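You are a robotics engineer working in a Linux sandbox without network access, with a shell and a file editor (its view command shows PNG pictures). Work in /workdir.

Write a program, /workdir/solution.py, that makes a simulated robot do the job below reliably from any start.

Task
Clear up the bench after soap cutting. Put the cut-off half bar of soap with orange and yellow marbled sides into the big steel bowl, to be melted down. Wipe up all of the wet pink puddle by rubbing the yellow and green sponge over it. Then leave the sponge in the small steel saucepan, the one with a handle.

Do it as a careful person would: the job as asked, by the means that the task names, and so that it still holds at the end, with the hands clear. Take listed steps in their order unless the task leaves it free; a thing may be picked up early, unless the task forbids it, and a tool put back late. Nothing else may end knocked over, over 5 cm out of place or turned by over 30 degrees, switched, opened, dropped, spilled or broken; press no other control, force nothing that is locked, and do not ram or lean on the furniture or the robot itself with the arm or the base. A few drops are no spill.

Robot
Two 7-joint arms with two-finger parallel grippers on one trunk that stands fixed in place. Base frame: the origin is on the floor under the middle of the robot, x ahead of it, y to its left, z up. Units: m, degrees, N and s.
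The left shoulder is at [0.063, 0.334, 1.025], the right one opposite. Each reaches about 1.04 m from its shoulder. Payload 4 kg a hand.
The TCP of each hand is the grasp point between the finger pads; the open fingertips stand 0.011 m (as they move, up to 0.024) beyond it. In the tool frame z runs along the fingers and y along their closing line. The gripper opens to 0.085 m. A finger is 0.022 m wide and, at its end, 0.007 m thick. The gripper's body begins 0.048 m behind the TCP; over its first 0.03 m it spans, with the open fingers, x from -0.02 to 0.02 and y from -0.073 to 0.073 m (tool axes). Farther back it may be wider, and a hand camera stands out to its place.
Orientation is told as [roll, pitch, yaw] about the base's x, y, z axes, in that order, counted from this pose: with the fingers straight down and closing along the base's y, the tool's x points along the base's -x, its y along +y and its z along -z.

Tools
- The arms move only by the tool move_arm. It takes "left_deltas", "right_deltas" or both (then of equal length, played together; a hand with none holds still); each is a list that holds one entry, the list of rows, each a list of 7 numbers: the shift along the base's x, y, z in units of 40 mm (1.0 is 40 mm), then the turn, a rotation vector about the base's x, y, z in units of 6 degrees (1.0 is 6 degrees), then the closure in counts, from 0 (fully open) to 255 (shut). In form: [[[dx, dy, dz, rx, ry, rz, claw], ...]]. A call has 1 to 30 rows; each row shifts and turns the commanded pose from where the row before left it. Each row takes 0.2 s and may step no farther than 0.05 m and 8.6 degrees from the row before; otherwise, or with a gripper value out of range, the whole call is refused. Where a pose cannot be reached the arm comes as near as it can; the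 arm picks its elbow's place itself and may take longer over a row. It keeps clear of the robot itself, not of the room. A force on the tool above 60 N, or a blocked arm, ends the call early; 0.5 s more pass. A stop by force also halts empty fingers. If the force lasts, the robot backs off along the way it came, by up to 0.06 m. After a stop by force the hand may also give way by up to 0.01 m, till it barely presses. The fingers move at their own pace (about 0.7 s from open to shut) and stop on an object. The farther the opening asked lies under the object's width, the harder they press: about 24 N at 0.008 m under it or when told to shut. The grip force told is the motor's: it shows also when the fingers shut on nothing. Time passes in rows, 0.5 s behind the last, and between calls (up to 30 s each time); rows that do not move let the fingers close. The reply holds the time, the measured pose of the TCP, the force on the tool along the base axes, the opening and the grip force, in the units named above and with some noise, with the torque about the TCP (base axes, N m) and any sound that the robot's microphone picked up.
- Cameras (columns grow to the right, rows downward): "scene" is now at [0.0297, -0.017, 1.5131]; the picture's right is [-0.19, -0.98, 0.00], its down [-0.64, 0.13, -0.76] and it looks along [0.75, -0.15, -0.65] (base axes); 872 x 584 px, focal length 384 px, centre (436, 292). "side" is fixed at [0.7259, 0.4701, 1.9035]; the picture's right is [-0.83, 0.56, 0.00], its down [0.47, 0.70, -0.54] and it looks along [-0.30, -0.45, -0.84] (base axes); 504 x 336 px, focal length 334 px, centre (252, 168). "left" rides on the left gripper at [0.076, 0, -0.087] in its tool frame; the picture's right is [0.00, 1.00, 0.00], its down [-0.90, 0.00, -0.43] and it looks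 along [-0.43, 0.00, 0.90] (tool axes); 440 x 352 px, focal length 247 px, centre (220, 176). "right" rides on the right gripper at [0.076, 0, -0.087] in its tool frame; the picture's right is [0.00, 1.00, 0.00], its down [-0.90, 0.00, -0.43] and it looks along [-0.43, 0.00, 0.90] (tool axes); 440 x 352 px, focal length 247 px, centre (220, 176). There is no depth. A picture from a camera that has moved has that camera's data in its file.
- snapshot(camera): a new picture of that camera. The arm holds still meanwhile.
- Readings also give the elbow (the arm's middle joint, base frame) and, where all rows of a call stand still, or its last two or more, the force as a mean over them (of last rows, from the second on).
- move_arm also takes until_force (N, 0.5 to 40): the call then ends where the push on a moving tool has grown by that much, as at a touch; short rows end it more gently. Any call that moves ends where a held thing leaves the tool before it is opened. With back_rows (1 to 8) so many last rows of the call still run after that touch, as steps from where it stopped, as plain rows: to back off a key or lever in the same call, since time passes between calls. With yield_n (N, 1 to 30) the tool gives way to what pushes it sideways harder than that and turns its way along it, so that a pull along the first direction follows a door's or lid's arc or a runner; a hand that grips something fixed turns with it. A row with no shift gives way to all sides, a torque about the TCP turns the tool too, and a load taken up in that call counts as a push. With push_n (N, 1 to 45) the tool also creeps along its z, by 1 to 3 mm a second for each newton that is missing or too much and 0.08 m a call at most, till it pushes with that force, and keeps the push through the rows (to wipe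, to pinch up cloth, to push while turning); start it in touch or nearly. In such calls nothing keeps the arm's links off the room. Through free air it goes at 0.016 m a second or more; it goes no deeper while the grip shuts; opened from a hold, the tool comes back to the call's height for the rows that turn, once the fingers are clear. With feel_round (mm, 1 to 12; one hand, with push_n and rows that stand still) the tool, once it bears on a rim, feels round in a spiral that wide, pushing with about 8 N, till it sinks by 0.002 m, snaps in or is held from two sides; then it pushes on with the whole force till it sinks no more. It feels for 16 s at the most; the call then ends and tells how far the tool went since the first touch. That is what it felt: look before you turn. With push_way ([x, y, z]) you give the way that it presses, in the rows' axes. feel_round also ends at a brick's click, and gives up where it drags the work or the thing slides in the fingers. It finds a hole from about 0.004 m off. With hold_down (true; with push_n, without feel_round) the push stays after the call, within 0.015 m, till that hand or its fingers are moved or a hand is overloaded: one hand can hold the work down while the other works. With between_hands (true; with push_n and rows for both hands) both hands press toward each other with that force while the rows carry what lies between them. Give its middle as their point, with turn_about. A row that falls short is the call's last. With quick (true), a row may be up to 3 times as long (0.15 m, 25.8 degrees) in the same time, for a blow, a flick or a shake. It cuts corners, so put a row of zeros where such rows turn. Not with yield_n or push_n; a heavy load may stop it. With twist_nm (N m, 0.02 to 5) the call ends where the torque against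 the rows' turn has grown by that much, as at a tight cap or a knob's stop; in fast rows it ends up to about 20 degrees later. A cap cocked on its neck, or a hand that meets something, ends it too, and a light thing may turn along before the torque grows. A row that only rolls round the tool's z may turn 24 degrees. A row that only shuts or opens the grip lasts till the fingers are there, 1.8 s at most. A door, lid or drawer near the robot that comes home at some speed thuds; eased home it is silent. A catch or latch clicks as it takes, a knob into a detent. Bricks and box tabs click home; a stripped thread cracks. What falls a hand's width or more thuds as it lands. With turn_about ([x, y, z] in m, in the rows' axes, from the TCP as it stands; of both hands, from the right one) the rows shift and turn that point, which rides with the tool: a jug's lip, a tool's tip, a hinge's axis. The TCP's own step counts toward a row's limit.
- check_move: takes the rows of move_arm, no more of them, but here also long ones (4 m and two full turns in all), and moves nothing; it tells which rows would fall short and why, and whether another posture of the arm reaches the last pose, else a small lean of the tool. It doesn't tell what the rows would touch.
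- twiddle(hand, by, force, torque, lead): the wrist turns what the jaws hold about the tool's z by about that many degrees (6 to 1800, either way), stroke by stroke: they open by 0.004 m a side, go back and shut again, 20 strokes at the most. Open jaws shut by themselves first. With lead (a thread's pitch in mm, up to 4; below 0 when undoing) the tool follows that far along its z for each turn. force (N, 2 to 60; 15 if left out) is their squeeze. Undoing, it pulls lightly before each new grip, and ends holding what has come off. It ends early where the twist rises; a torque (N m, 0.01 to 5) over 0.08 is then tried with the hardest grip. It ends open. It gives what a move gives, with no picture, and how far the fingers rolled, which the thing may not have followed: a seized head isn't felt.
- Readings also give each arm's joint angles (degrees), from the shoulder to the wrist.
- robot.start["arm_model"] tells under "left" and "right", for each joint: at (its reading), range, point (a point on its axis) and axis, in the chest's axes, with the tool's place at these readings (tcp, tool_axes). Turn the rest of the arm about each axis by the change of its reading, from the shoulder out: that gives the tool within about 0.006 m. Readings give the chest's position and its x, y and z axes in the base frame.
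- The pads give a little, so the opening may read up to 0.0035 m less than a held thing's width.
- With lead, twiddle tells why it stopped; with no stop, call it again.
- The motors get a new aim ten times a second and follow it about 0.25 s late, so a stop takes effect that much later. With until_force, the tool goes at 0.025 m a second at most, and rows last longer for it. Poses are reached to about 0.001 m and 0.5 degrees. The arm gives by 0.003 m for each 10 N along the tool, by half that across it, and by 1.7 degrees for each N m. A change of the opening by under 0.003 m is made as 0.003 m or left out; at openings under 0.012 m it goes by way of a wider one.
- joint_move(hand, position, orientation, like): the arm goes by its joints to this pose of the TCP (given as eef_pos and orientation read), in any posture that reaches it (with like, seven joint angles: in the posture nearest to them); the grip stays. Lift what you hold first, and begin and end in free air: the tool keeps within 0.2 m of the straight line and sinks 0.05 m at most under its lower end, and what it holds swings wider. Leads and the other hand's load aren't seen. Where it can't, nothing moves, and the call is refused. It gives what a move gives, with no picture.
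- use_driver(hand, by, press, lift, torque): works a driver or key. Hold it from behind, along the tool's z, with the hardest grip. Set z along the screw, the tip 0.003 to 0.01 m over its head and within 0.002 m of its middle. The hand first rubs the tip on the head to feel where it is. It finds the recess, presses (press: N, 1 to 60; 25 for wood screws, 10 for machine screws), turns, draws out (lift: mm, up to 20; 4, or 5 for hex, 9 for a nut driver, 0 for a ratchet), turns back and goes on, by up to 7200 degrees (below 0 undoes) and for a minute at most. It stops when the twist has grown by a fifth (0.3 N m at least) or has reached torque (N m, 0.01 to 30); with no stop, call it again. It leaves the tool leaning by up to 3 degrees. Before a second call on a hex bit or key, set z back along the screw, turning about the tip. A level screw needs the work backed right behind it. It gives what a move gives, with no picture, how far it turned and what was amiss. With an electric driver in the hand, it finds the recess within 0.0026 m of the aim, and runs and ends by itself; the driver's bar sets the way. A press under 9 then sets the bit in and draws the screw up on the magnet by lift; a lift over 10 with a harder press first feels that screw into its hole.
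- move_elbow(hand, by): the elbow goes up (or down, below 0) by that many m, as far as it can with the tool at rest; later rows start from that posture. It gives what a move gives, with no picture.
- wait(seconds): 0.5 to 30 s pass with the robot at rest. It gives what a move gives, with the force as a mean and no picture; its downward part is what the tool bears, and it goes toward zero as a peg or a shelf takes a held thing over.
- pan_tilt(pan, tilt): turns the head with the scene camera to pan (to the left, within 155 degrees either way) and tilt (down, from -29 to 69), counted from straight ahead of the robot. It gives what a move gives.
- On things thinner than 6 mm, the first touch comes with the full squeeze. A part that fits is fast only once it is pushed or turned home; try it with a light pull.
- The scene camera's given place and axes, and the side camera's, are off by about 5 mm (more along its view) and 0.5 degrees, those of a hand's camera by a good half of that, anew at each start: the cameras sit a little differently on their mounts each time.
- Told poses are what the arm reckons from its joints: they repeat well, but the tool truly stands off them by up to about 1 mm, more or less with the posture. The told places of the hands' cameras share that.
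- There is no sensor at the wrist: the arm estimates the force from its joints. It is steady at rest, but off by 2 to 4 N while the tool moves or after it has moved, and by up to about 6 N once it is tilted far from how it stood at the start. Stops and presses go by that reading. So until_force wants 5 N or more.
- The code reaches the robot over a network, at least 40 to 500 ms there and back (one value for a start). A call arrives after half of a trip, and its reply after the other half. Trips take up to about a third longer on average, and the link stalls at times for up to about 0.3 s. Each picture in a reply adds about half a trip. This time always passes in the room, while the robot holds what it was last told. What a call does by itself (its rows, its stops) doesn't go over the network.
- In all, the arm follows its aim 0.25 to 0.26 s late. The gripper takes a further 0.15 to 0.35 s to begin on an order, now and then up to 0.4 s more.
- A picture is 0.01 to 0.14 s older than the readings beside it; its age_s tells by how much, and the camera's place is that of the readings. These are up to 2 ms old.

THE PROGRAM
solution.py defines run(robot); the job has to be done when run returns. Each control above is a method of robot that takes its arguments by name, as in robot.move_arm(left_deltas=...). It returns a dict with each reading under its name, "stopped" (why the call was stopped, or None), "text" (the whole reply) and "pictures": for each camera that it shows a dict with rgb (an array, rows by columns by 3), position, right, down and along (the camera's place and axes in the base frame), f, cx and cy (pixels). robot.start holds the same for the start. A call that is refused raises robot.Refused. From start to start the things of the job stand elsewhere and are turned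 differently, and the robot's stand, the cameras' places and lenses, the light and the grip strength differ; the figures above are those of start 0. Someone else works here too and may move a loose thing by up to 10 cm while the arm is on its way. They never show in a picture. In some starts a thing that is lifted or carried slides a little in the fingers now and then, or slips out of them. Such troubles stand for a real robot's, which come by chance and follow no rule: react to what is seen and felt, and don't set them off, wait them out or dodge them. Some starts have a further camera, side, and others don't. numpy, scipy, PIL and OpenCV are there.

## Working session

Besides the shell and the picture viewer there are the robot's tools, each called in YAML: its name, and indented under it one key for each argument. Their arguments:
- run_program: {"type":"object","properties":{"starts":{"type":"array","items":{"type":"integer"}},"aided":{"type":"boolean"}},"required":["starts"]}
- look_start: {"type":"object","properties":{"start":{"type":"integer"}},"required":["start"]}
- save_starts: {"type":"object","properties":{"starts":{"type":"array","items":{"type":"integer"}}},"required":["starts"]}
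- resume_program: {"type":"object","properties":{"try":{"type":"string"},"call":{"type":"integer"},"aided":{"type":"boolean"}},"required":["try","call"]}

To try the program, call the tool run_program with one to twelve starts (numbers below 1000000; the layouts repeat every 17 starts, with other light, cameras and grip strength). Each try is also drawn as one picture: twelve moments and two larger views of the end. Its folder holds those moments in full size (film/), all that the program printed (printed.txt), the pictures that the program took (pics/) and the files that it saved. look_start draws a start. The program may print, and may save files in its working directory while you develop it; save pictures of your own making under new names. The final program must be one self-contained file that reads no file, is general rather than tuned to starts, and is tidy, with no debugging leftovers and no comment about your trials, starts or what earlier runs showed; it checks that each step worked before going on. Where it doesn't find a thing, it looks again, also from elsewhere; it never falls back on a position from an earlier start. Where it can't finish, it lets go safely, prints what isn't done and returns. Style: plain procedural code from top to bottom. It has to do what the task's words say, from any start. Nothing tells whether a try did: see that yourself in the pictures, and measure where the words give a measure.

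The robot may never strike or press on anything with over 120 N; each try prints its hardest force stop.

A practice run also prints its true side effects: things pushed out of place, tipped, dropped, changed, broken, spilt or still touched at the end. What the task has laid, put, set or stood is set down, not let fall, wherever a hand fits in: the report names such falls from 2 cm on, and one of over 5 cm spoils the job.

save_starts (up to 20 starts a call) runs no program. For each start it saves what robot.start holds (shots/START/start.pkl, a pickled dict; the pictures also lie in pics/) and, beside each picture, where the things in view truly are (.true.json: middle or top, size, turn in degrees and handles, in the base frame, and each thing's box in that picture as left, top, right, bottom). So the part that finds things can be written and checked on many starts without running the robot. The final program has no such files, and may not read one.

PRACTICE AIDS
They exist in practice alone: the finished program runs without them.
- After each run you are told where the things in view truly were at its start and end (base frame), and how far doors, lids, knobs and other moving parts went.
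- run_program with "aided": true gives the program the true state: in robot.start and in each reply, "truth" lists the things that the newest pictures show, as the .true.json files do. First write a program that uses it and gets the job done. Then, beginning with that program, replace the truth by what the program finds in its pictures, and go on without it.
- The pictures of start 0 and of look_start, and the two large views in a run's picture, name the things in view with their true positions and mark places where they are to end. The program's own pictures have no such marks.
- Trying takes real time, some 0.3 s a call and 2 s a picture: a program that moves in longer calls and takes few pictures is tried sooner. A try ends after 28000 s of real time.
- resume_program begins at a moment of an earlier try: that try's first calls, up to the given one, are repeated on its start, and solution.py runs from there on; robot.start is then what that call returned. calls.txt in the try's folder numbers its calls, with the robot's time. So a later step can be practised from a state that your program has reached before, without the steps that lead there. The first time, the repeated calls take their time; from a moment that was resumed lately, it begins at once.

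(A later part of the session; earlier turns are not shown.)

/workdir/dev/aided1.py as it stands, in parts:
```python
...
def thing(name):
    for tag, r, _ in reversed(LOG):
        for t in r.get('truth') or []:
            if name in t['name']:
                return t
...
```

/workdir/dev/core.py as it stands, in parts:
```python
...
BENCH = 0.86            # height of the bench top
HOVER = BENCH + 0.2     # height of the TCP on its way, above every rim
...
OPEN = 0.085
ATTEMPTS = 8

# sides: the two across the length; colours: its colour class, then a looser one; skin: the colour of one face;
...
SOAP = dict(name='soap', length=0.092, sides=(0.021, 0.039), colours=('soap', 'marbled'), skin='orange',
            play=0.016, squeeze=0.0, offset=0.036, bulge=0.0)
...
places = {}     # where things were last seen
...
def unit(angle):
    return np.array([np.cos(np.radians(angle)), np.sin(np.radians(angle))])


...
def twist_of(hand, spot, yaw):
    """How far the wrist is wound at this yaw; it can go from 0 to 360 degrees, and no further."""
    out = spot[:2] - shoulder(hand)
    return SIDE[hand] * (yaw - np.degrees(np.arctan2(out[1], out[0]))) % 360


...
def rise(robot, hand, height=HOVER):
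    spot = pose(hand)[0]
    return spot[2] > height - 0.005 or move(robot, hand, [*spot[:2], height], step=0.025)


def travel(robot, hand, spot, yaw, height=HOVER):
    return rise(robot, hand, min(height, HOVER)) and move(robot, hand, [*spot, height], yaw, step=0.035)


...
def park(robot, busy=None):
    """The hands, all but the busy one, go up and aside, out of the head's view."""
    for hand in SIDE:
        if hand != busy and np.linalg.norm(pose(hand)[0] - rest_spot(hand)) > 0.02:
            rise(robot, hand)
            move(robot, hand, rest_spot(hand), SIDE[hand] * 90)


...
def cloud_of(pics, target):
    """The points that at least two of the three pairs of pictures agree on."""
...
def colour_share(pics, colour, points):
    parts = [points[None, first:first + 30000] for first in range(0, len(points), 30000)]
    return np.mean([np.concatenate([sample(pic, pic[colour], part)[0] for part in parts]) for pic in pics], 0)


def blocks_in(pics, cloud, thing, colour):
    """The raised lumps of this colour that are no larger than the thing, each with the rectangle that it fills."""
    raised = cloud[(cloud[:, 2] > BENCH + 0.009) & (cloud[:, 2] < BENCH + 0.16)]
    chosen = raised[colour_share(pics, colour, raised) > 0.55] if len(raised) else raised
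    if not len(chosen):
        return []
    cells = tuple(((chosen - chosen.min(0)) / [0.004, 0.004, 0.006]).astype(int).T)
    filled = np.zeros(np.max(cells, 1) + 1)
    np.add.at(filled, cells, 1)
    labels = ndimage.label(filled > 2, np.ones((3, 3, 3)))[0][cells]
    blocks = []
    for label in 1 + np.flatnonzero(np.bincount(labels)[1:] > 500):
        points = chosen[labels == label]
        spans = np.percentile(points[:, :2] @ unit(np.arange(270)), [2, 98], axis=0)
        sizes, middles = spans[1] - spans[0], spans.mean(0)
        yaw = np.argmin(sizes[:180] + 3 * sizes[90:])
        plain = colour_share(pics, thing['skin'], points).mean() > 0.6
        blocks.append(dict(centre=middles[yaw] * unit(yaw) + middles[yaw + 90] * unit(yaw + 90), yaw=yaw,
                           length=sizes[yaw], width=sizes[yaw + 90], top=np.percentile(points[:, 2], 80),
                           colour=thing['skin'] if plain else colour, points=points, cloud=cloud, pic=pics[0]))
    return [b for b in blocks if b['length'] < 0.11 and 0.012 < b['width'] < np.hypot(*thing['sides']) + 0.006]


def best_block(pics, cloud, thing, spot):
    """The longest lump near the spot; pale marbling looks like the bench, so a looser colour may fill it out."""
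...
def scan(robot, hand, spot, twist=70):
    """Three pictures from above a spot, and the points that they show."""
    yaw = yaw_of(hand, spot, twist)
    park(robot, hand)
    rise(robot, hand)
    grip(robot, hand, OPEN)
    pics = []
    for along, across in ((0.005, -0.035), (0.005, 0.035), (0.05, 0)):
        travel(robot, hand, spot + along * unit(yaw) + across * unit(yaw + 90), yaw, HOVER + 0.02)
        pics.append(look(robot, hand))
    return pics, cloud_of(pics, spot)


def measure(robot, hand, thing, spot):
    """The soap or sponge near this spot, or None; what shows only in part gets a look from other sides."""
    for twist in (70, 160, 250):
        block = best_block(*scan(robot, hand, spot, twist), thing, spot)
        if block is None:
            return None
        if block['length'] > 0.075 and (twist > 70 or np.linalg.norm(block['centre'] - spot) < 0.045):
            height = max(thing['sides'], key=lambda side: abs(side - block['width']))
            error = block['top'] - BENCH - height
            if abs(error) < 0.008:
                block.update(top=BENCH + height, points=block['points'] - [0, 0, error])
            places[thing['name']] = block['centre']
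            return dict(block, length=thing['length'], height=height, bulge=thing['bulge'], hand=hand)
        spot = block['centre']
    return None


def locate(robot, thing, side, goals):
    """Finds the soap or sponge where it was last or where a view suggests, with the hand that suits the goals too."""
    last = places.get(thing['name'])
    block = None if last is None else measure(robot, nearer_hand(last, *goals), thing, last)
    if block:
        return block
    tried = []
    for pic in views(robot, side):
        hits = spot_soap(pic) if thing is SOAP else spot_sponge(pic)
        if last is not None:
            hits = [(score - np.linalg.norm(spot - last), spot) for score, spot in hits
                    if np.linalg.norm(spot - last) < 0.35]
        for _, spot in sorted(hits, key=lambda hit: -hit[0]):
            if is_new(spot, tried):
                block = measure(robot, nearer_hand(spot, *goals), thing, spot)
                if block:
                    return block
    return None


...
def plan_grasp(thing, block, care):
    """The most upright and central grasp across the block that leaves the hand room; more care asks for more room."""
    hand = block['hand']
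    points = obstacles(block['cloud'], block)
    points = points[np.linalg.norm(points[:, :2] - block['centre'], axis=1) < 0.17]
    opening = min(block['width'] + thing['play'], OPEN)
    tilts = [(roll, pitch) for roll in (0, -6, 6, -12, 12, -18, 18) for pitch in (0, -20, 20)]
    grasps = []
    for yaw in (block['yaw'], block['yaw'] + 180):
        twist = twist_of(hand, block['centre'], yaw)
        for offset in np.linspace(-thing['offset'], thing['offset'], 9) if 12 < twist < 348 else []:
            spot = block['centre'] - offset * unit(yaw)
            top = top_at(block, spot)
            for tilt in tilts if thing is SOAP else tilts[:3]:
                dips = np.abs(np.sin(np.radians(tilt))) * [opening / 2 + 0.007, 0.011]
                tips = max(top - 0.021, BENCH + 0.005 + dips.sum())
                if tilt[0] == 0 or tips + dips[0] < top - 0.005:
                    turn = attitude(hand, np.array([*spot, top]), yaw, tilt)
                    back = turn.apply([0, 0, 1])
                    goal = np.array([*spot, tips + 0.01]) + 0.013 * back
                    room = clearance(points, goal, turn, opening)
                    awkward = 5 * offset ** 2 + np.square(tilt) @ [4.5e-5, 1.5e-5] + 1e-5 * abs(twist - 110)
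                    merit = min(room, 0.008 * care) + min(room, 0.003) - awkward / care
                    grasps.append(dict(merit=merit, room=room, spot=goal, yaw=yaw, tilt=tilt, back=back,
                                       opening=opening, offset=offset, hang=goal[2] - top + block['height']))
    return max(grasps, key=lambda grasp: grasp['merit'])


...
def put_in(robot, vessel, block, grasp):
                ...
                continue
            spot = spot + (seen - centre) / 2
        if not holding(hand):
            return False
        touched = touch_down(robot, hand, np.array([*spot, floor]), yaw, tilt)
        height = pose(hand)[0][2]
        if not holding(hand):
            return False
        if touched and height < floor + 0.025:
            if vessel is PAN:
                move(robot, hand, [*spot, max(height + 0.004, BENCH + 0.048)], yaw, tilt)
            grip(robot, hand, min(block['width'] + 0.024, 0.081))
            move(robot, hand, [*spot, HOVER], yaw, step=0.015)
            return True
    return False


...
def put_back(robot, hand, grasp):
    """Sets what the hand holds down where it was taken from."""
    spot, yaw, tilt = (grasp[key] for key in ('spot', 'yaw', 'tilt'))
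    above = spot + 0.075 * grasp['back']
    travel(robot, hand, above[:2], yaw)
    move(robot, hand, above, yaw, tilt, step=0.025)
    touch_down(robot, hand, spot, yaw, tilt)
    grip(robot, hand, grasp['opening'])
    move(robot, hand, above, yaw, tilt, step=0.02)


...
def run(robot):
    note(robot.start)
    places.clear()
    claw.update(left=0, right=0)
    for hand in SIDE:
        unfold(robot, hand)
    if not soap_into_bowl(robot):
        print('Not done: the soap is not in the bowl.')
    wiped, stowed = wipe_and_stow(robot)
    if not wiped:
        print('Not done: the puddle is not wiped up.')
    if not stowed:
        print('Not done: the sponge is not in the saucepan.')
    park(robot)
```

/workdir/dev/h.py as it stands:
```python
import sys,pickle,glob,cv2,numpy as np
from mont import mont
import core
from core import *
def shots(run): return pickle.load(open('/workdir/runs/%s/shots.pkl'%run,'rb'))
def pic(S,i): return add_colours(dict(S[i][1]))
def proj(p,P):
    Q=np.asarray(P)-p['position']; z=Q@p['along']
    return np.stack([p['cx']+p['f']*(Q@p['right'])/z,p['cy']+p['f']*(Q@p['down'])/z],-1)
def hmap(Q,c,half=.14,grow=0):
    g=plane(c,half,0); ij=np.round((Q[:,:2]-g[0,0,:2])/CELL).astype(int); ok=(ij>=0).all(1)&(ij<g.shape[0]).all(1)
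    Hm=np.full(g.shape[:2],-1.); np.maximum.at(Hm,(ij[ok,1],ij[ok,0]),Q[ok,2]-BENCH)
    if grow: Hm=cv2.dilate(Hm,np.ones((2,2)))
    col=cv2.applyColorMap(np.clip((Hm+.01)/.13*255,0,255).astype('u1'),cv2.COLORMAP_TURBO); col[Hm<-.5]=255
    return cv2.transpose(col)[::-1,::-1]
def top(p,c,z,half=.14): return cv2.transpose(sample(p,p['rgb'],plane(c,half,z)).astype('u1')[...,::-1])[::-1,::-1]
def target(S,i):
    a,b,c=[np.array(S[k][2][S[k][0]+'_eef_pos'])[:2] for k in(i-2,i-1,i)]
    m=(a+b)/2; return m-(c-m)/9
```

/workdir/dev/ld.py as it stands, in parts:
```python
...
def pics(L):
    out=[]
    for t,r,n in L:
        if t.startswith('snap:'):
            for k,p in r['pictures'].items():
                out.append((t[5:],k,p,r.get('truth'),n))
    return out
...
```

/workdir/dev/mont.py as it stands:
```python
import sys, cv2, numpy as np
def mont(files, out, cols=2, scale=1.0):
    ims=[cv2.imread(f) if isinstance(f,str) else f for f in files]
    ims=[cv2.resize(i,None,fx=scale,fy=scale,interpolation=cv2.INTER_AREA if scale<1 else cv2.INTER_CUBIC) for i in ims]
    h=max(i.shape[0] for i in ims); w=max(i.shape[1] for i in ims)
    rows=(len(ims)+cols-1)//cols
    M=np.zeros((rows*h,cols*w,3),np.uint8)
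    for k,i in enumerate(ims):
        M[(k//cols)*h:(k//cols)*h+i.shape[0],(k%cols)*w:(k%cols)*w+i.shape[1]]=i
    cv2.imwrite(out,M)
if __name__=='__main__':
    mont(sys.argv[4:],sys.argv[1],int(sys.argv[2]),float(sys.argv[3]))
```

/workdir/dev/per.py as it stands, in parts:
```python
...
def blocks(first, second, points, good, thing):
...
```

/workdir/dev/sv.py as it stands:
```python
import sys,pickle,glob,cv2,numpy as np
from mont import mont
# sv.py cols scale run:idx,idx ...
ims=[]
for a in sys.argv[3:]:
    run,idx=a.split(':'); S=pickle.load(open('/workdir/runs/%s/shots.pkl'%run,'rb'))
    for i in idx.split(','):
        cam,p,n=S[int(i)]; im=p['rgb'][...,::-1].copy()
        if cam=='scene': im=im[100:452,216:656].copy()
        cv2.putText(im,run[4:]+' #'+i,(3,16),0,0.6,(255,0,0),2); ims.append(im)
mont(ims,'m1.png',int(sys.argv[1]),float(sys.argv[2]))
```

```bash
cd /workdir; python3 dev/ev.py '025_*' | cut -c1-330; cat runs/025_*/printed.txt | head; grep -nE "measure|plan_grasp|match_top|pick\[|offset_in|put_in|slide|stopped" runs/025_start4015/out.txt | sed -n '1,36p' | cut -c1-185
```

```text
025_start4011 G#5(r7 o18 l[-6 0]) h20 t907 put IN G#21(r28 o0 l[0 0]) t901 t901 dry h0 h0 t904 put IN
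025_start4012 G#5(r7 o27 l[-6 0]) h27 t910 put IN G#21(r13 o0 l[0 0]) t900 t900 dry h-5 h-4 t904 put IN
025_start4013 G#5(r9 o9 l[-6 0]) h11 t905 put IN G#21(r9 o0 l[0 0]) t902 t901 dry h-4 h-4 t905 put IN
025_start4014 G#5(r8 o0 l[0 0]) h2 t905 put IN G#21(r12 o0 l[0 0]) t899 t901 dry h2 h1 t905 put IN
025_start4015 G#5(r7 o9 l[0 0]) t921 NOPICK G#9(r10 o-18 l[0 0]) SLIP#11@0.976 NOPICK G#14(r9 o18 l[0 0]) SLIP#16@0.977 NOPICK G#19(r32 o0 l[0 0]) SLIP#21@0.962 NOPICK G#24(r24 o0 l[0 0]) SLIP#26@1.055 NOPICK NOBLOCK#29 G#33(r17 o0 l[0 0]) MOVED#35(0.423) NOPICK G#38(r12 o-18 l[0 0]) h-17 t902 t901 put IN G#54(r28 o0 l[0 0]) t89
025_start4016 G#5(r7 o27 l[-6 0]) MOVED#7(0.133) NOPICK G#13(r4 o-9 l[-6 0]) SLIP#15@0.954 NOPICK G#18(r2 o-9 l[-6 0]) h-8 t909 put IN G#34(r1000 o0 l[0 0]) t900 t900 dry h0 h0 t905 put IN
025_start4017 G#5(r8 o9 l[-6 0]) h6 t906 put IN G#21(r27 o0 l[0 0]) t901 t903 dry h0 h0 t906 put IN
025_start4018 G#5(r5 o18 l[-6 0]) MOVED#7(0.323) NOPICK G#13(r16 o0 l[0 0]) h2 t906 put IN G#29(r47 o0 l[0 0]) t900 t904 t899 dry h0 h0 t904 put IN
025_start4019 G#5(r9 o0 l[-6 0]) SLIP#7@0.977 NOPICK G#13(r6 o-18 l[-6 0]) h-16 t911 put IN G#29(r42 o0 l[0 0]) t901 t900 dry h2 h2 t905 put IN
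025_start4020 G#5(r5 o9 l[-6 0]) h13 t904 put IN G#21(r1000 o0 l[0 0]) t900 t903 dry h-1 h-1 t906 put IN
025_start4021 G#5(r7 o18 l[-6 0]) h18 t905 put IN G#21(r47 o0 l[0 0]) t897 t899 dry h2 h2 t905 put IN
025_start4022 G#5(r8 o0 l[0 0]) h2 t903 put IN G#21(r9 o0 l[0 0]) t900 t900 dry h4 h4 t904 put IN
15:  25.5 #5 measure[[0.444 0.482]] -> {centre=[0.436 0.471] yaw=41 length=0.092 width=0.023 top=0.899}
17:  25.5 #5 plan_grasp[] -> {room=0.007 spot=[0.429 0.466 0.901] yaw=41 tilt=[0 0] opening=0.039 offset=0.009}
21:  31.5 #6 match_top[] -> [0.892 [0.436 0.471] 41]
23:  35.2 #6 move[[0.429 0.466 0.901] 41 [0 0]] -> False at [0.428 0.465 0.921] [ 0. -0. 41.] F[-0.  1.  2.] w0.039 f1 stopped in row 7 (left hand): the force on the tool changed by as 
25:  36.6 #6 pick[] -> None
34:  45.0 #9 measure[[0.436 0.471]] -> {centre=[0.445 0.501] yaw=41 length=0.092 width=0.024 top=0.899}
36:  45.0 #9 plan_grasp[] -> {room=0.010 spot=[0.432 0.489 0.901] yaw=221 tilt=[0 0] opening=0.040 offset=-0.018}
40:  53.0 #10 match_top[] -> [0.868 [0.445 0.499] 41]
43:  57.0 #11 match_top[] -> [0.846 [0.445 0.499] 41]
46:  60.5 #11 move[[0.432 0.489 0.976] 221 [0 0]] -> False at [0.431 0.488 0.976] [   0.   -0. -139.] F[0. 0. 1.] w0.000 f22 stopped in row 5 (left hand): the held thing left the tool; 
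47:  60.5 #11 pick[] -> None
56:  71.0 #14 measure[[0.445 0.501]] -> {centre=[0.440 0.496] yaw=44 length=0.092 width=0.023 top=0.899}
58:  71.0 #14 plan_grasp[] -> {room=0.009 spot=[0.427 0.484 0.902] yaw=44 tilt=[0 0] opening=0.039 offset=0.018}
62:  77.1 #15 match_top[] -> [0.857 [0.440 0.496] 44]
65:  81.2 #16 match_top[] -> [0.484 [0.440 0.498] 44]
68:  85.0 #16 move[[0.427 0.484 0.977] 44 [0 0]] -> False at [0.426 0.484 0.977] [-0.  0. 44.] F[-0. -0.  0.] w0.000 f22 stopped in row 6 (left hand): the held thing left the tool; the 
69:  85.0 #16 pick[] -> None
78:  93.6 #19 measure[[0.440 0.496]] -> {centre=[0.414 0.478] yaw=31 length=0.092 width=0.021 top=0.899}
80:  93.6 #19 plan_grasp[] -> {room=0.032 spot=[0.414 0.478 0.901] yaw=211 tilt=[0 0] opening=0.037 offset=0.000}
84: 101.6 #20 match_top[] -> [0.912 [0.416 0.476] 31]
87: 105.7 #21 match_top[] -> [0.881 [0.416 0.476] 31]
90: 108.8 #21 move[[0.414 0.478 0.976] 211 [0 0]] -> False at [0.414 0.478 0.962] [   0.    0. -149.] F[ 1. -0.  1.] w0.000 f24 stopped in row 5 (left hand): the held thing left the too
91: 108.8 #21 pick[] -> None
100: 118.8 #24 measure[[0.414 0.478]] -> {centre=[0.416 0.480] yaw=28 length=0.092 width=0.022 top=0.899}
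102: 118.8 #24 plan_grasp[] -> {room=0.024 spot=[0.416 0.480 0.900] yaw=208 tilt=[0 0] opening=0.038 offset=0.000}
106: 126.5 #25 match_top[] -> [0.915 [0.418 0.478] 28]
109: 130.6 #26 match_top[] -> [0.883 [0.414 0.476] 28]
113: 135.8 #26 move[[0.415 0.479 1.060]] -> False at [0.415 0.480 1.055] [   0.    0. -152.] F[1. 0. 0.] w0.000 f25 stopped in row 4 (left hand): the held thing left the tool; the comma
114: 135.8 #26 pick[] -> None
122: 144.5 #29 measure[[0.416 0.480]] -> None
132: 156.4 #33 measure[[0.434 0.496]] -> {centre=[0.457 0.510] yaw=4 length=0.092 width=0.040 top=0.881}
134: 156.4 #33 plan_grasp[] -> {room=0.017 spot=[0.457 0.510 0.888] yaw=184 tilt=[0 0] opening=0.056 offset=0.000}
138: 163.2 #34 match_top[] -> [0.253 [0.449 0.508] 4]
141: 167.2 #35 match_top[] -> [0.423 [0.467 0.506] 19]
144: 169.8 #35 pick[] -> None
153: 179.0 #38 measure[[0.457 0.510]] -> {centre=[0.452 0.511] yaw=8 length=0.092 width=0.046 top=0.881}
```

```bash
cd /workdir; grep -l "soap" runs/01[78]_*/printed.txt; for f in $(grep -l "soap" runs/01[78]_*/printed.txt); do d=$(dirname $f); echo $d; grep -nE "best_block|measure|DROP|drop" $d/out.txt | head -12 | cut -c1-150; done; cat dev/stress.py | head -40
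```

```text
runs/017_start0/printed.txt
runs/017_start10/printed.txt
runs/017_start13/printed.txt
runs/017_start16/printed.txt
runs/017_start2/printed.txt
runs/017_start4/printed.txt
runs/017_start6/printed.txt
runs/017_start9/printed.txt
runs/018_start11/printed.txt
runs/018_start12/printed.txt
runs/018_start16/printed.txt
runs/018_start21/printed.txt
runs/018_start3/printed.txt
runs/018_start7/printed.txt
runs/018_start8/printed.txt
runs/018_start9/printed.txt
runs/017_start0
15:  28.0 #5 measure[[0.506 0.370]] -> {centre=[0.495 0.356] yaw=72 length=0.092 width=0.020 top=0.899}
43:  61.5 #13 measure[[0.495 0.356]] -> {centre=[0.491 0.445] yaw=72 length=0.092 width=0.021 top=0.899}
66:  91.4 #18 measure[[0.491 0.445]] -> {centre=[0.492 0.444] yaw=72 length=0.092 width=0.021 top=0.899}
97: 136.0 #24 measure[[0.588 0.002]] -> {centre=[0.587 -0.002] yaw=78 length=0.092 width=0.019 top=0.899}
117: 166.3 #32 measure[[0.530 -0.264]] -> {centre=[0.534 -0.272] yaw=175 length=0.090 width=0.061 top=0.892}
161: 236.5 #40 measure[[0.655 -0.216]] -> {centre=[0.665 -0.224] yaw=0 length=0.090 width=0.059 top=0.892}
194: 279.3 #47 measure[[0.493 -0.438]] -> {centre=[0.493 -0.441] yaw=56 length=0.090 width=0.059 top=0.892}
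runs/017_start10
15:  23.3 #5 measure[[0.492 0.426]] -> {centre=[0.465 0.404] yaw=70 length=0.092 width=0.016 top=0.899}
39:  46.5 #10 measure[[0.493 0.346]] -> {centre=[0.484 0.339] yaw=72 length=0.092 width=0.020 top=0.899}
77:  88.8 #19 measure[[0.614 0.090]] -> {centre=[0.615 0.087] yaw=86 length=0.092 width=0.019 top=0.899}
97: 116.0 #27 measure[[0.500 -0.206]] -> {centre=[0.490 -0.200] yaw=32 length=0.090 width=0.060 top=0.892}
120: 141.9 #32 measure[[0.490 -0.200]] -> {centre=[0.489 -0.199] yaw=35 length=0.090 width=0.060 top=0.892}
174: 218.2 #42 measure[[0.592 -0.471]] -> {centre=[0.591 -0.467] yaw=55 length=0.090 width=0.060 top=0.892}
runs/017_start13
15:  22.3 #5 measure[[0.452 0.442]] -> {centre=[0.450 0.450] yaw=75 length=0.092 width=0.021 top=0.899}
39:  50.6 #10 measure[[0.449 0.371]] -> {centre=[0.447 0.385] yaw=68 length=0.092 width=0.022 top=0.899}
70:  92.0 #16 measure[[0.517 0.053]] -> {centre=[0.519 0.062] yaw=78 length=0.092 width=0.020 top=0.899}
90: 122.5 #24 measure[[0.438 -0.180]] -> {centre=[0.457 -0.183] yaw=84 length=0.090 width=0.059 top=0.892}
133: 195.4 #32 measure[[0.619 -0.116]] -> {centre=[0.615 -0.122] yaw=138 length=0.090 width=0.060 top=0.892}
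166: 243.7 #39 measure[[0.455 -0.466]] -> {centre=[0.456 -0.469] yaw=54 length=0.090 width=0.059 top=0.892}
runs/017_start16
15:  23.3 #5 measure[[0.494 0.458]] -> {centre=[0.497 0.459] yaw=71 length=0.092 width=0.022 top=0.899}
40:  50.1 #12 measure[[0.497 0.459]] -> {centre=[0.507 0.544] yaw=68 length=0.092 width=0.021 top=0.899}
59:  74.8 #16 measure[[0.507 0.544]] -> {centre=[0.506 0.545] yaw=68 length=0.092 width=0.023 top=0.899}
89: 121.8 #23 measure[[0.487 0.550]] -> {centre=[0.505 0.546] yaw=69 length=0.092 width=0.021 top=0.899}
119: 168.2 #30 measure[[0.485 0.546]] -> {centre=[0.487 0.546] yaw=67 length=0.092 width=0.022 top=0.899}
143: 198.9 #35 measure[[0.553 0.325]] -> {centre=[0.557 0.327] yaw=85 length=0.092 width=0.020 top=0.946}
175: 240.7 #41 measure[[0.621 0.139]] -> {centre=[0.624 0.139] yaw=90 length=0.092 width=0.018 top=0.899}
195: 276.2 #49 measure[[0.518 -0.108]] -> {centre=[0.533 -0.113] yaw=102 length=0.090 width=0.060 top=0.892}
221: 309.7 #55 measure[[0.554 -0.109]] -> {centre=[0.557 -0.096] yaw=78 length=0.090 width=0.060 top=0.892}
291: 423.6 #71 measure[[0.556 -0.096]] -> {centre=[0.554 -0.096] yaw=77 length=0.090 width=0.060 top=0.892}
340: 488.0 #84 measure[[0.555 -0.096]] -> {centre=[0.553 -0.097] yaw=77 length=0.090 width=0.059 top=0.892}
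389: 553.9 #97 measure[[0.553 -0.097]] -> {centre=[0.550 -0.099] yaw=74 length=0.090 width=0.060 top=0.892}
runs/017_start2
15:  20.9 #5 measure[[0.446 0.400]] -> {centre=[0.442 0.402] yaw=49 length=0.092 width=0.021 top=0.899}
39:  47.6 #10 measure[[0.466 0.339]] -> {centre=[0.436 0.371] yaw=5 length=0.092 width=0.040 top=0.881}
77: 100.8 #17 measure[[0.567 0.091]] -> {centre=[0.568 0.088] yaw=81 length=0.092 width=0.032 top=0.881}
97: 130.2 #25 measure[[0.428 -0.110]] -> {centre=[0.441 -0.109] yaw=99 length=0.090 width=0.060 top=0.892}
151: 216.6 #35 measure[[0.502 -0.287]] -> {centre=[0.504 -0.285] yaw=81 length=0.090 width=0.061 top=0.892}
runs/017_start4
15:  18.5 #5 measure[[0.450 0.464]] -> {centre=[0.444 0.458] yaw=72 length=0.092 width=0.020 top=0.899}
39:  41.3 #10 measure[[0.486 0.332]] -> {centre=[0.485 0.339] yaw=77 length=0.092 width=0.020 top=0.953}
76:  75.7 #21 measure[[0.485 0.339]] -> {centre=[0.453 0.405] yaw=27 length=0.092 width=0.037 top=0.881}
97:  96.4 #26 measure[[0.453 0.405]] -> {centre=[0.450 0.402] yaw=26 length=0.092 width=0.035 top=0.881}
124: 135.1 #30 measure[[0.564 0.134]] -> {centre=[0.561 0.137] yaw=86 length=0.092 width=0.030 top=0.888}
144: 160.6 #38 measure[[0.436 -0.146]] -> {centre=[0.442 -0.145] yaw=171 length=0.090 width=0.060 top=0.892}
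196: 234.7 #48 measure[[0.465 -0.555]] -> {centre=[0.463 -0.555] yaw=39 length=0.090 width=0.059 top=0.902}
runs/017_start6
15:  24.8 #5 measure[[0.502 0.414]] -> {centre=[0.493 0.410] yaw=71 length=0.092 width=0.020 top=0.899}
39:  55.7 #10 measure[[0.562 0.212]] -> None
78: 142.1 #27 measure[[0.526 -0.176]] -> {centre=[0.535 -0.180] yaw=85 length=0.090 width=0.061 top=0.892}
104: 180.7 #33 measure[[0.647 -0.131]] -> {centre=[0.646 -0.126] yaw=164 length=0.090 width=0.060 top=0.892}
158: 268.9 #43 measure[[0.478 -0.516]] -> {centre=[0.481 -0.503] yaw=31 length=0.090 width=0.059 top=0.892}
runs/017_start9
15:  18.1 #5 measure[[0.506 0.466]] -> {centre=[0.498 0.459] yaw=71 length=0.092 width=0.023 top=0.899}
34:  35.0 #9 measure[[0.498 0.459]] -> {centre=[0.498 0.459] yaw=70 length=0.092 width=0.023 top=0.899}
64:  72.7 #16 measure[[0.488 0.441]] -> {centre=[0.489 0.443] yaw=70 length=0.092 width=0.021 top=0.899}
87:  94.7 #21 measure[[0.489 0.443]] -> {centre=[0.497 0.442] yaw=75 length=0.092 width=0.022 top=0.899}
118: 129.3 #27 measure[[0.616 0.140]] -> {centre=[0.619 0.136] yaw=91 length=0.092 width=0.018 top=0.899}
138: 154.7 #35 measure[[0.624 -0.244]] -> {centre=[0.634 -0.241] yaw=119 length=0.090 width=0.061 top=0.892}
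168: 193.1 #42 measure[[0.654 -0.236]] -> {centre=[0.649 -0.237] yaw=117 length=0.090 width=0.060 top=0.892}
194: 221.3 #48 measure[[0.663 -0.153]] -> {centre=[0.661 -0.152] yaw=24 length=0.090 width=0.058 top=0.892}
215: 241.5 #53 measure[[0.661 -0.152]] -> {centre=[0.662 -0.152] yaw=26 length=0.090 width=0.058 top=0.892}
265: 315.6 #61 measure[[0.565 -0.477]] -> {centre=[0.568 -0.473] yaw=53 length=0.090 width=0.059 top=0.892}
runs/018_start11
15:  26.1 #5 measure[[0.440 0.622]] -> {centre=[0.435 0.614] yaw=56 length=0.092 width=0.020 top=0.899}
33:  47.1 #9 measure[[0.435 0.614]] -> {centre=[0.435 0.614] yaw=58 length=0.092 width=0.021 top=0.899}
59:  79.6 #15 measure[[0.435 0.614]] -> {centre=[0.462 0.676] yaw=57 length=0.092 width=0.018 top=0.899}
81: 108.7 #20 measure[[0.462 0.676]] -> {centre=[0.463 0.689] yaw=60 length=0.092 width=0.022 top=0.899}
112: 153.7 #26 measure[[0.563 0.123]] -> {centre=[0.563 0.145] yaw=90 length=0.092 width=0.020 top=0.899}
138: 189.8 #36 measure[[0.430 -0.134]] -> {centre=[0.437 -0.140] yaw=45 length=0.090 width=0.061 top=0.892}
165: 221.3 #42 measure[[0.436 -0.141]] -> {centre=[0.430 -0.156] yaw=47 length=0.090 width=0.061 top=0.892}
222: 304.9 #52 measure[[0.439 -0.390]] -> {centre=[0.442 -0.388] yaw=63 length=0.090 width=0.059 top=0.892}
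runs/018_start12
15:  22.6 #5 measure[[0.558 0.470]] -> {centre=[0.546 0.463] yaw=70 length=0.092 width=0.024 top=0.899}
43:  46.4 #13 measure[[0.546 0.463]] -> {centre=[0.529 0.519] yaw=72 length=0.092 width=0.021 top=0.899}
66:  70.3 #18 measure[[0.529 0.519]] -> {centre=[0.528 0.520] yaw=71 length=0.092 width=0.022 top=0.899}
88:  88.8 #23 measure[[0.528 0.520]] -> {centre=[0.531 0.527] yaw=75 length=0.092 width=0.020 top=0.899}
119: 124.2 #29 measure[[0.665 0.141]] -> {centre=[0.665 0.144] yaw=93 length=0.092 width=0.021 top=0.899}
145: 157.2 #39 measure[[0.570 -0.094]] -> {centre=[0.575 -0.093] yaw=101 length=0.090 width=0.061 top=0.892}
204: 234.2 #49 measure[[0.550 -0.255]] -> {centre=[0.548 -0.255] yaw=81 length=0.090 width=0.061 top=0.892}
runs/018_start16
15:  28.8 #5 measure[[0.494 0.458]] -> {centre=[0.496 0.459] yaw=70 length=0.092 width=0.022 top=0.899}
39:  59.7 #10 measure[[0.564 0.258]] -> None
56:  87.6 #17 measure[[0.494 0.308]] -> None
70: 112.4 #23 measure[[0.586 0.572]] -> None
109: 190.6 #38 measure[[0.518 -0.108]] -> {centre=[0.534 -0.114] yaw=100 length=0.090 width=0.061 top=0.892}
136: 223.8 #44 measure[[0.556 -0.107]] -> {centre=[0.566 -0.090] yaw=78 length=0.090 width=0.060 top=0.892}
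193: 314.6 #54 measure[[0.464 -0.530]] -> {centre=[0.471 -0.521] yaw=45 length=0.090 width=0.060 top=0.892}
runs/018_start21
15:  27.3 #5 measure[[0.452 0.482]] -> {centre=[0.450 0.460] yaw=70 length=0.092 width=0.021 top=0.899}
37:  52.2 #10 measure[[0.450 0.460]] -> {centre=[0.451 0.458] yaw=68 length=0.092 width=0.021 top=0.899}
68:  91.5 #16 measure[[0.573 0.121]] -> {centre=[0.576 0.144] yaw=89 length=0.092 width=0.019 top=0.899}
94: 127.2 #26 measure[[0.446 -0.138]] -> {centre=[0.448 -0.144] yaw=169 length=0.090 width=0.058 top=0.892}
121: 156.6 #32 measure[[0.468 -0.137]] -> {centre=[0.461 -0.120] yaw=140 length=0.090 width=0.059 top=0.892}
178: 241.6 #42 measure[[0.462 -0.565]] -> {centre=[0.474 -0.567] yaw=34 length=0.090 width=0.031 top=0.929}
runs/018_start3
15:  26.0 #5 measure[[0.444 0.480]] -> {centre=[0.435 0.472] yaw=42 length=0.092 width=0.020 top=0.899}
53:  67.5 #16 measure[[0.482 0.304]] -> {centre=[0.422 0.334] yaw=178 length=0.092 width=0.036 top=0.881}
71:  85.0 #20 measure[[0.422 0.334]] -> {centre=[0.425 0.337] yaw=178 length=0.092 width=0.034 top=0.881}
112: 136.5 #30 measure[[0.564 0.082]] -> None
123: 155.6 #35 measure[[0.846 0.182]] -> None
166: 225.1 #52 measure[[0.534 -0.276]] -> {centre=[0.539 -0.276] yaw=136 length=0.090 width=0.060 top=0.892}
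217: 284.9 #62 measure[[0.570 -0.578]] -> {centre=[0.566 -0.578] yaw=43 length=0.090 width=0.060 top=0.902}
runs/018_start7
15:  31.1 #5 measure[[0.540 0.396]] -> {centre=[0.529 0.396] yaw=68 length=0.092 width=0.021 top=0.899}
38:  55.4 #10 measure[[0.529 0.396]] -> {centre=[0.531 0.391] yaw=74 length=0.092 width=0.022 top=0.899}
69:  92.0 #16 measure[[0.667 0.042]] -> {centre=[0.668 0.048] yaw=86 length=0.092 width=0.022 top=0.899}
95: 124.4 #26 measure[[0.536 -0.242]] -> {centre=[0.551 -0.241] yaw=148 length=0.090 width=0.061 top=0.892}
146: 188.8 #36 measure[[0.689 -0.597]] -> {centre=[0.692 -0.597] yaw=49 length=0.090 width=0.059 top=0.892}
runs/018_start8
15:  27.3 #5 measure[[0.494 0.436]] -> {centre=[0.485 0.436] yaw=67 length=0.092 width=0.021 top=0.899}
43:  56.6 #13 measure[[0.485 0.436]] -> {centre=[0.494 0.529] yaw=65 length=0.092 width=0.020 top=0.899}
81: 100.1 #24 measure[[0.546 0.323]] -> None
91: 114.3 #28 measure[[0.550 0.592]] -> None
102: 130.3 #33 measure[[0.858 0.318]] -> None
131: 165.4 #44 measure[[0.584 0.328]] -> None
167: 223.5 #58 measure[[0.504 -0.216]] -> {centre=[0.519 -0.213] yaw=66 length=0.090 width=0.060 top=0.892}
189: 247.9 #63 measure[[0.519 -0.213]] -> {centre=[0.514 -0.225] yaw=68 length=0.090 width=0.059 top=0.892}
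246: 325.0 #73 measure[[0.622 -0.612]] -> {centre=[0.622 -0.610] yaw=48 length=0.090 width=0.059 top=0.892}
runs/018_start9
15:  25.2 #5 measure[[0.506 0.464]] -> {centre=[0.498 0.459] yaw=70 length=0.092 width=0.023 top=0.899}
39:  49.4 #10 measure[[0.480 0.437]] -> {centre=[0.487 0.439] yaw=62 length=0.092 width=0.023 top=0.899}
70:  84.1 #16 measure[[0.616 0.131]] -> {centre=[0.620 0.138] yaw=92 length=0.092 width=0.019 top=0.899}
96: 114.9 #26 measure[[0.624 -0.244]] -> {centre=[0.634 -0.241] yaw=118 length=0.090 width=0.060 top=0.892}
147: 179.5 #36 measure[[0.568 -0.474]] -> {centre=[0.569 -0.473] yaw=55 length=0.090 width=0.059 top=0.892}


# ---- development stress hook: drops what is held at a random row
_play0 = play
DROPS = {}
def play(robot, hand, steps, **o):
    kind = 'soap' if claw[hand] == 255 else 'sponge'
    if holding(hand) and DROPS.get(kind) and np.abs(steps).sum() > 0:
        k = DROPS[kind][0]
        if k < len(steps):
            DROPS[kind].pop(0)
            if k:
                _play0(robot, hand, steps[:k], **o)
            print('drop', kind, np.round(now[hand + '_eef_pos'], 3), round(now['t']))
            c = claw[hand]
            claw[hand] = max(int((1 - (now[hand + '_width'] + (0.008 if kind == 'soap' else 0.026)) / OPEN) * 255), 0)
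            _play0(robot, hand, [[0] * 6])
            claw[hand] = c
            _play0(robot, hand, [[0] * 6])
            now['stopped'] = 'stopped: forced, the held thing left the tool'
            return False
        DROPS[kind][0] -= len(steps)
    return _play0(robot, hand, steps, **o)
_run0 = run
def run(robot):
    rng = np.random.default_rng(int(np.asarray(robot.start['pictures']['scene']['rgb']).sum()))
    DROPS.update(soap=[int(rng.integers(3, 18))], sponge=[int(rng.choice([rng.integers(3, 20), rng.integers(20, 90), rng.integers(90, 125)]))])
    _run0(robot)
```

```bash
cd /workdir/dev; python3 sv.py 4 0.75 018_start16:8,10,15,17 018_start8:16,22,24,42; head -3 ../runs/018_start16/printed.txt ../runs/018_start8/printed.txt; grep -n "" ../runs/018_start16/calls.txt | sed -n '24,34p' | cut -c1-120
```

```text
==> ../runs/018_start16/printed.txt <==
drop soap [0.564 0.257 1.077] 49
Not done: the soap is not in the bowl.
drop sponge [ 0.556 -0.107  1.059] 212

==> ../runs/018_start8/printed.txt <==
drop soap [0.546 0.324 1.075] 76
Not done: the soap is not in the bowl.
drop sponge [ 0.518 -0.213  1.036] 238
24:24 44.8 s move_arm
25:25 46.6 s move_arm
26:26 48.7 s move_arm
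27:27 50.3 s move_arm
28:28 52.0 s move_arm
29:29 53.9 s move_arm
30:30 55.5 s move_arm
31:31 56.0 s snapshot
32:32 57.7 s move_arm
33:33 58.1 s snapshot
34:34 59.7 s move_arm
```

View /workdir/dev/m1.png

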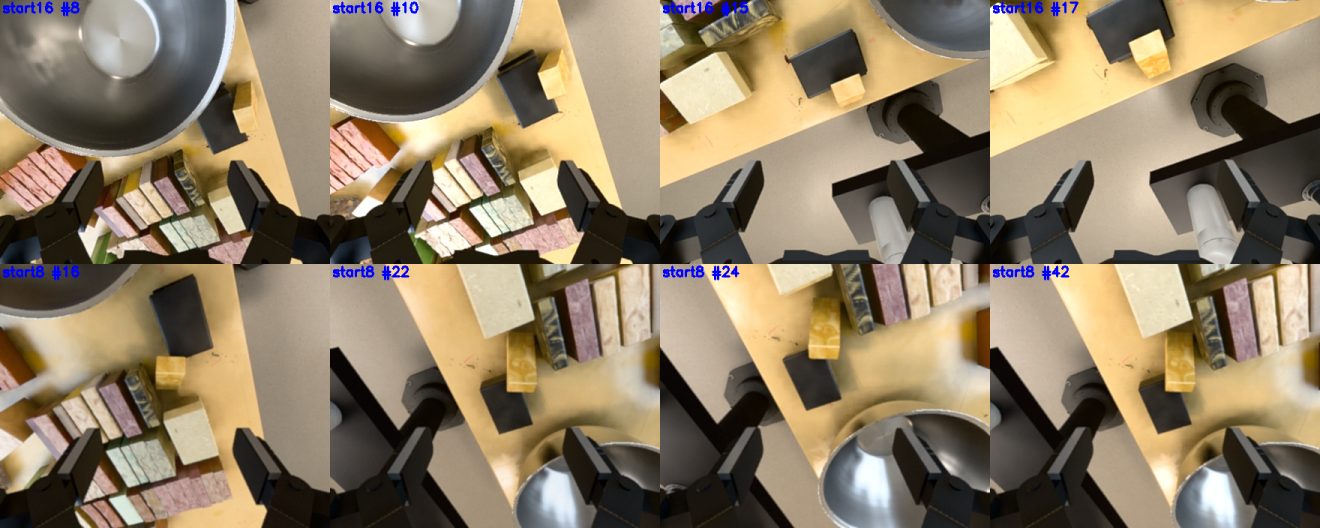

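```bash
cd /workdir/dev; cat > oe.py <<'E'
from h import *
import sys
np.set_printoptions(suppress=True,linewidth=150,precision=3)
for run,idxs in (('018_start16',(10,14,17)),('018_start8',(18,21,24,38,41,44))):
    S=shots(run)
    for i in idxs:
        if any(S[k][0]=='scene' for k in(i-2,i-1,i)): print(run,i,[S[k][0] for k in range(i-4,i+2)]); continue
        p=[pic(S,k) for k in(i-2,i-1,i)]; t=target(S,i); c=cloud_of(p,t)
        for col in('soap','marbled'):
            for b in blocks_in(p,c,SOAP,col):
                z=b['points'][:,2]; cap=b['points'][z>np.percentile(z,97)-.015]
                sp=np.percentile(cap[:,:2]@unit(np.arange(270)),[2,98],axis=0); sz=sp[1]-sp[0]; y=np.argmin(sz[:180]+3*sz[90:])
                print(run,i,t,col,b['centre'],b['yaw'],'L%.3f W%.3f top%.3f'%(b['length'],b['width'],b['top']),len(z),np.percentile(z,[3,97]),b['colour'],'| cap',y,'%.3f %.3f'%(sz[y],sz[y+90]),cap[:,:2].mean(0))
E
python3 oe.py
```

```text
018_start16 10 [0.564 0.258] marbled [0.495 0.298] 175 L0.057 W0.030 top0.952 1992 [0.872 0.955] marbled | cap 132 0.031 0.022 [0.509 0.293]
018_start16 14 [0.494 0.308] soap [0.485 0.305] 85 L0.037 W0.031 top0.939 3486 [0.875 0.95 ] soap | cap 87 0.035 0.006 [0.498 0.304]
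018_start16 14 [0.494 0.308] marbled [0.488 0.305] 175 L0.042 W0.038 top0.950 5261 [0.872 0.952] marbled | cap 88 0.035 0.014 [0.502 0.303]
018_start8 18 [0.546 0.323] soap [0.576 0.302] 140 L0.020 W0.012 top0.944 742 [0.937 0.947] soap | cap 140 0.020 0.012 [0.576 0.302]
018_start8 18 [0.546 0.323] marbled [0.575 0.322] 67 L0.051 W0.035 top0.945 3291 [0.907 0.947] marbled | cap 159 0.034 0.027 [0.571 0.308]
018_start8 21 [0.576 0.314] soap [0.581 0.326] 74 L0.066 W0.033 top0.942 3544 [0.879 0.946] soap | cap 84 0.032 0.027 [0.578 0.306]
018_start8 21 [0.576 0.314] marbled [0.579 0.326] 72 L0.065 W0.036 top0.944 6173 [0.882 0.947] marbled | cap 159 0.035 0.028 [0.573 0.308]
018_start8 24 [0.581 0.327] soap [0.582 0.327] 66 L0.063 W0.034 top0.940 4034 [0.882 0.948] soap | cap 157 0.033 0.028 [0.577 0.309]
018_start8 24 [0.581 0.327] marbled [0.581 0.326] 67 L0.064 W0.037 top0.943 7467 [0.887 0.949] marbled | cap 159 0.037 0.029 [0.575 0.31 ]
018_start8 38 [0.584 0.328] soap [0.577 0.324] 71 L0.053 W0.032 top0.945 1768 [0.899 0.948] soap | cap 93 0.028 0.018 [0.576 0.307]
018_start8 38 [0.584 0.328] marbled [0.575 0.324] 68 L0.053 W0.037 top0.946 4522 [0.901 0.949] marbled | cap 162 0.037 0.027 [0.571 0.31 ]
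018_start8 41 [0.577 0.324] soap [0.581 0.324] 76 L0.062 W0.034 top0.944 2843 [0.886 0.949] soap | cap 79 0.029 0.027 [0.579 0.306]
018_start8 41 [0.577 0.324] marbled [0.58  0.324] 68 L0.060 W0.036 top0.947 5708 [0.891 0.95 ] marbled | cap 160 0.036 0.028 [0.574 0.308]
018_start8 44 [0.582 0.324] soap [0.582 0.327] 66 L0.063 W0.034 top0.937 4259 [0.879 0.946] soap | cap 155 0.033 0.028 [0.576 0.309]
018_start8 44 [0.582 0.324] marbled [0.581 0.326] 68 L0.064 W0.038 top0.942 7926 [0.881 0.947] marbled | cap 160 0.038 0.029 [0.575 0.31 ]
```

```bash
cd /workdir/dev; cp core.py core_v25.py; python3 - <<'E'
s=open('core.py').read()
def rep(a,b,n=1):
    global s
    assert s.count(a)==n,(a,s.count(a))
    s=s.replace(a,b)
rep("ATTEMPTS = 8\n","ATTEMPTS = 15\n")
rep('''def blocks_in(pics''','''def outline(points):
    """The narrow rectangle that the points fill, seen from above."""
    spans = np.percentile(points[:, :2] @ unit(np.arange(270)), [2, 98], axis=0)
    sizes, middles = spans[1] - spans[0], spans.mean(0)
    yaw = np.argmin(sizes[:180] + 3 * sizes[90:])
    return dict(centre=middles[yaw] * unit(yaw) + middles[yaw + 90] * unit(yaw + 90), yaw=yaw,
                length=sizes[yaw], width=sizes[yaw + 90], top=np.percentile(points[:, 2], 80), points=points)


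def blocks_in(pics''')
rep('''        spans = np.percentile(points[:, :2] @ unit(np.arange(270)), [2, 98], axis=0)
        sizes, middles = spans[1] - spans[0], spans.mean(0)
        yaw = np.argmin(sizes[:180] + 3 * sizes[90:])
        plain = colour_share(pics, thing['skin'], points).mean() > 0.6
        blocks.append(dict(centre=middles[yaw] * unit(yaw) + middles[yaw + 90] * unit(yaw + 90), yaw=yaw,
                           length=sizes[yaw], width=sizes[yaw + 90], top=np.percentile(points[:, 2], 80),
                           colour=thing['skin'] if plain else colour, points=points, cloud=cloud, pic=pics[0]))
''','''        plain = colour_share(pics, thing['skin'], points).mean() > 0.6
        blocks.append(dict(outline(points), colour=thing['skin'] if plain else colour, cloud=cloud, pic=pics[0]))
''')
a=s.index('def measure('); b=s.index('def locate(')
s=s[:a]+'''def as_lying(thing, block):
    """The block with the thing's own measures, if it shows at full length."""
    if block['length'] < 0.075:
        return None
    height = max(thing['sides'], key=lambda side: abs(side - block['width']))
    error = block['top'] - BENCH - height
    if abs(error) < 0.008:
        block = dict(block, top=BENCH + height, points=block['points'] - [0, 0, error])
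    return dict(block, length=thing['length'], height=height)


def as_standing(thing, block):
    """The top end of a thing that has fallen on its end, as a block to be gripped across its broad side."""
    heights = block['points'][:, 2]
    end = outline(block['points'][heights > np.percentile(heights, 97) - 0.015])
    narrow, broad = sorted(thing['sides'])
    errors = end['length'] - broad, end['width'] - narrow, end['top'] - BENCH - thing['length']
    if thing['name'] not in places or np.abs(errors).max() > 0.012 or np.ptp(heights) < 0.04:
        return None
    return dict({**block, **end}, yaw=end['yaw'] + 90, length=narrow, width=broad, height=end['top'] - BENCH)


def measure(robot, hand, thing, spot):
    """The soap or sponge near this spot, or None; what shows only in part gets a look from other sides."""
    for twist in (70, 160, 250):
        seen = best_block(*scan(robot, hand, spot, twist), thing, spot)
        if seen is None:
            return None
        block = as_lying(thing, seen) or as_standing(thing, seen)
        if block and (twist > 70 or np.linalg.norm(block['centre'] - spot) < 0.045):
            places[thing['name']] = block['centre']
            return dict(block, bulge=thing['bulge'], hand=hand)
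        spot = seen['centre']
    return None


'''+s[b:]
rep('''    grasps = []
    for yaw in (block['yaw'], block['yaw'] + 180):
        twist = twist_of(hand, block['centre'], yaw)
        for offset in np.linspace(-thing['offset'], thing['offset'], 9) if 12 < twist < 348 else []:
''','''    offsets = np.linspace(-1, 1, 9) * min(thing['offset'], block['length'] / 2 - 0.01)
    grasps = []
    for yaw in (block['yaw'], block['yaw'] + 180):
        twist = twist_of(hand, block['centre'], yaw)
        for offset in offsets if 12 < twist < 348 else []:
''')
rep("return rise(robot, hand, min(height, HOVER)) and move","return rise(robot, hand, height) and move")
rep("""    above = spot + 0.075 * grasp['back']
    travel(robot, hand, above[:2], yaw)
""","""    above = spot + 0.075 * grasp['back']
    travel(robot, hand, above[:2], yaw, HOVER + 0.03)
""")
rep("if touched and height < floor + 0.025:","if touched and height < floor + vessel['height'] / 2:")
rep("""    park(robot, hand)
    rise(robot, hand)
""","""    park(robot, hand)
    rise(robot, hand, HOVER + 0.02)
""")
open('core.py','w').write(s)
E
cat > oe2.py <<'E'
from ves import *
import re
def one(d):
    run=os.path.basename(d); S=shots(run); out=[]; n=0
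    places['soap']=0
    for l in open(d+'/out.txt'):
        m=re.search(r' scan #(\d+)',l)
        if m:
            i=int(m[1])+2
            if i>=len(S): continue
            t=target(S,i)
            if t[1]<-.05 and not(run[:3]=='018' and i<30): continue
            p=[pic(S,k) for k in(i-2,i-1,i)]; c=cloud_of(p,t); n+=1
            for col in SOAP['colours']:
                for b in blocks_in(p,c,SOAP,col):
                    e=None if as_lying(SOAP,b) else as_standing(SOAP,b)
                    if e: out.append((run,i,col,e['centre'].round(3).tolist(),int(e['yaw']),round(float(e['top']),3)))
    return n,out
if __name__=='__main__':
    R=Pool(2).map(one,sorted(glob.glob('/workdir/runs/01[678]_*')+glob.glob('/workdir/runs/02[045]_*')))
    print(sum(r[0] for r in R))
    for r in R:
        for o in r[1]: print(*o)
E
time python3 oe2.py
```

```text
220
018_start16 10 marbled [0.506, 0.294] 222 0.954
018_start16 14 marbled [0.503, 0.303] 178 0.951
018_start8 18 marbled [0.571, 0.31] 249 0.946
018_start8 21 soap [0.579, 0.308] 174 0.945
018_start8 21 marbled [0.573, 0.308] 249 0.945
018_start8 24 soap [0.575, 0.31] 247 0.945
018_start8 24 marbled [0.574, 0.309] 249 0.947
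018_start8 38 soap [0.576, 0.309] 183 0.946
018_start8 38 marbled [0.57, 0.311] 252 0.947
018_start8 41 soap [0.58, 0.307] 169 0.947
018_start8 41 marbled [0.574, 0.308] 250 0.949
018_start8 44 soap [0.575, 0.31] 245 0.944
018_start8 44 marbled [0.574, 0.309] 250 0.946
real	1m3.307s
user	1m46.868s
sys	0m11.027s
```

```bash
cd /workdir/dev; sed "s/^    places.clear()/    places.update(soap=np.array(now['left_eef_pos'][:2]))/" core.py | cat - tail.py > ../solution.py; awk '$2>72 && $2<84' ../runs/018_start8/calls.txt | head
```

```text
47 73.3 s move_arm
48 76.0 s move_arm
49 78.0 s move_arm
50 79.3 s move_arm
51 81.1 s move_arm
52 82.2 s move_arm
53 82.5 s snapshot
54 83.7 s move_arm
55 83.9 s snapshot
```

resume_program:
  try: "018_start16"
  call: 28

```text
start 16: the program ran to its end; ended at 320 s after 142 calls; force stops 0; side effects: none; picture: runs/026_start16/film.png
truly, at the start (base frame, m): marbled soap half bar middle [0.496, 0.459, 0.879], turned -90.0 degrees; steel mixing bowl middle [0.62, 0.14, 0.922], turned -90.0 degrees; sponge middle [0.535, -0.113, 0.876]; milk pan middle [0.546, -0.483, 0.909], turned 29.0 degrees; tar soap bar middle [0.54, 0.317, 0.9], turned -90.0 degrees; tar soap bar middle [0.536, 0.311, 0.873], turned -90.0 degrees
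truly, at the end (base frame, m): marbled soap half bar middle [0.619, 0.133, 0.875], turned 89.0 degrees; steel mixing bowl middle [0.62, 0.14, 0.922], turned -90.0 degrees; sponge middle [0.478, -0.519, 0.881]; milk pan middle [0.546, -0.483, 0.909], turned 29.0 degrees; plain soap bar middle [0.579, 0.473, 0.929], turned -90.0 degrees; plain soap bar middle [0.577, 0.49, 0.9], turned -90.0 degrees; clay soap bar middle [0.558, 0.614, 0.893], turned -90.0 degrees; plain soap bar middle [0.577, 0.491, 0.873], turned -90.0 degrees; clay soap bar middle [0.58, 0.614, 0.893], turned -90.0 degrees; tar soap bar middle [0.542, 0.317, 0.9], turned -88.0 degrees; rose soap bar middle [0.602, 0.615, 0.893], turned -90.0 degrees; sage soap bar middle [0.645, 0.51, 0.893], turned -90.0 degrees; charcoal soap bar middle [0.63, 0.399, 0.893], turned -90.0 degrees; rose soap bar middle [0.622, 0.614, 0.892], turned -90.0 degrees; tar soap bar middle [0.536, 0.311, 0.873], turned -90.0 degrees; sage soap bar middle [0.669, 0.509, 0.893], turned -90.0 degrees
truly, parts that move: press ram slides from 0 (shut) to 38 (open) mm: -0 at the start, -0 to -0 on the way, -0 at the end; press lever turns from 0 (shut) to 90 (open) degrees: -0 at the start, -0 to -0 on the way, -0 at the end; kitchen scale tare button slides from 0 (shut) to 2 (open) mm: -0 at the start, -0 to -0 on the way, -0 at the end
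```

```bash
cd /workdir; python3 dev/ev.py '026_*' | cut -c1-330; grep -nE "measure|plan_grasp" runs/026_start16/out.txt | head -5 | cut -c1-170
```

```text
026_start16 NOBLOCK#4 G#8(r10 o0 l[6 0]) MOVED#9(0.399) NOPICK G#12(r9 o0 l[6 0]) MOVED#13(0.464) NOPICK G#16(r9 o0 l[6 0]) h-12 t957 put IN G#30(r9 o6 l[0 0]) t902 t900 dry h5 h5 t904 put IN
13:  70.0 #4 measure[[0.564 0.258]] -> None
23:  85.8 #8 measure[[0.494 0.308]] -> {centre=[0.503 0.302] yaw=191 length=0.021 width=0.039 top=0.952}
26:  85.8 #8 plan_grasp[] -> {room=0.010 spot=[0.503 0.304 0.954] yaw=191 tilt=[6 0] opening=0.055 offset=0.000}
42: 107.8 #12 measure[[0.503 0.302]] -> {centre=[0.504 0.301] yaw=196 length=0.021 width=0.039 top=0.952}
45: 107.8 #12 plan_grasp[] -> {room=0.009 spot=[0.504 0.303 0.954] yaw=196 tilt=[6 0] opening=0.055 offset=0.000}
```

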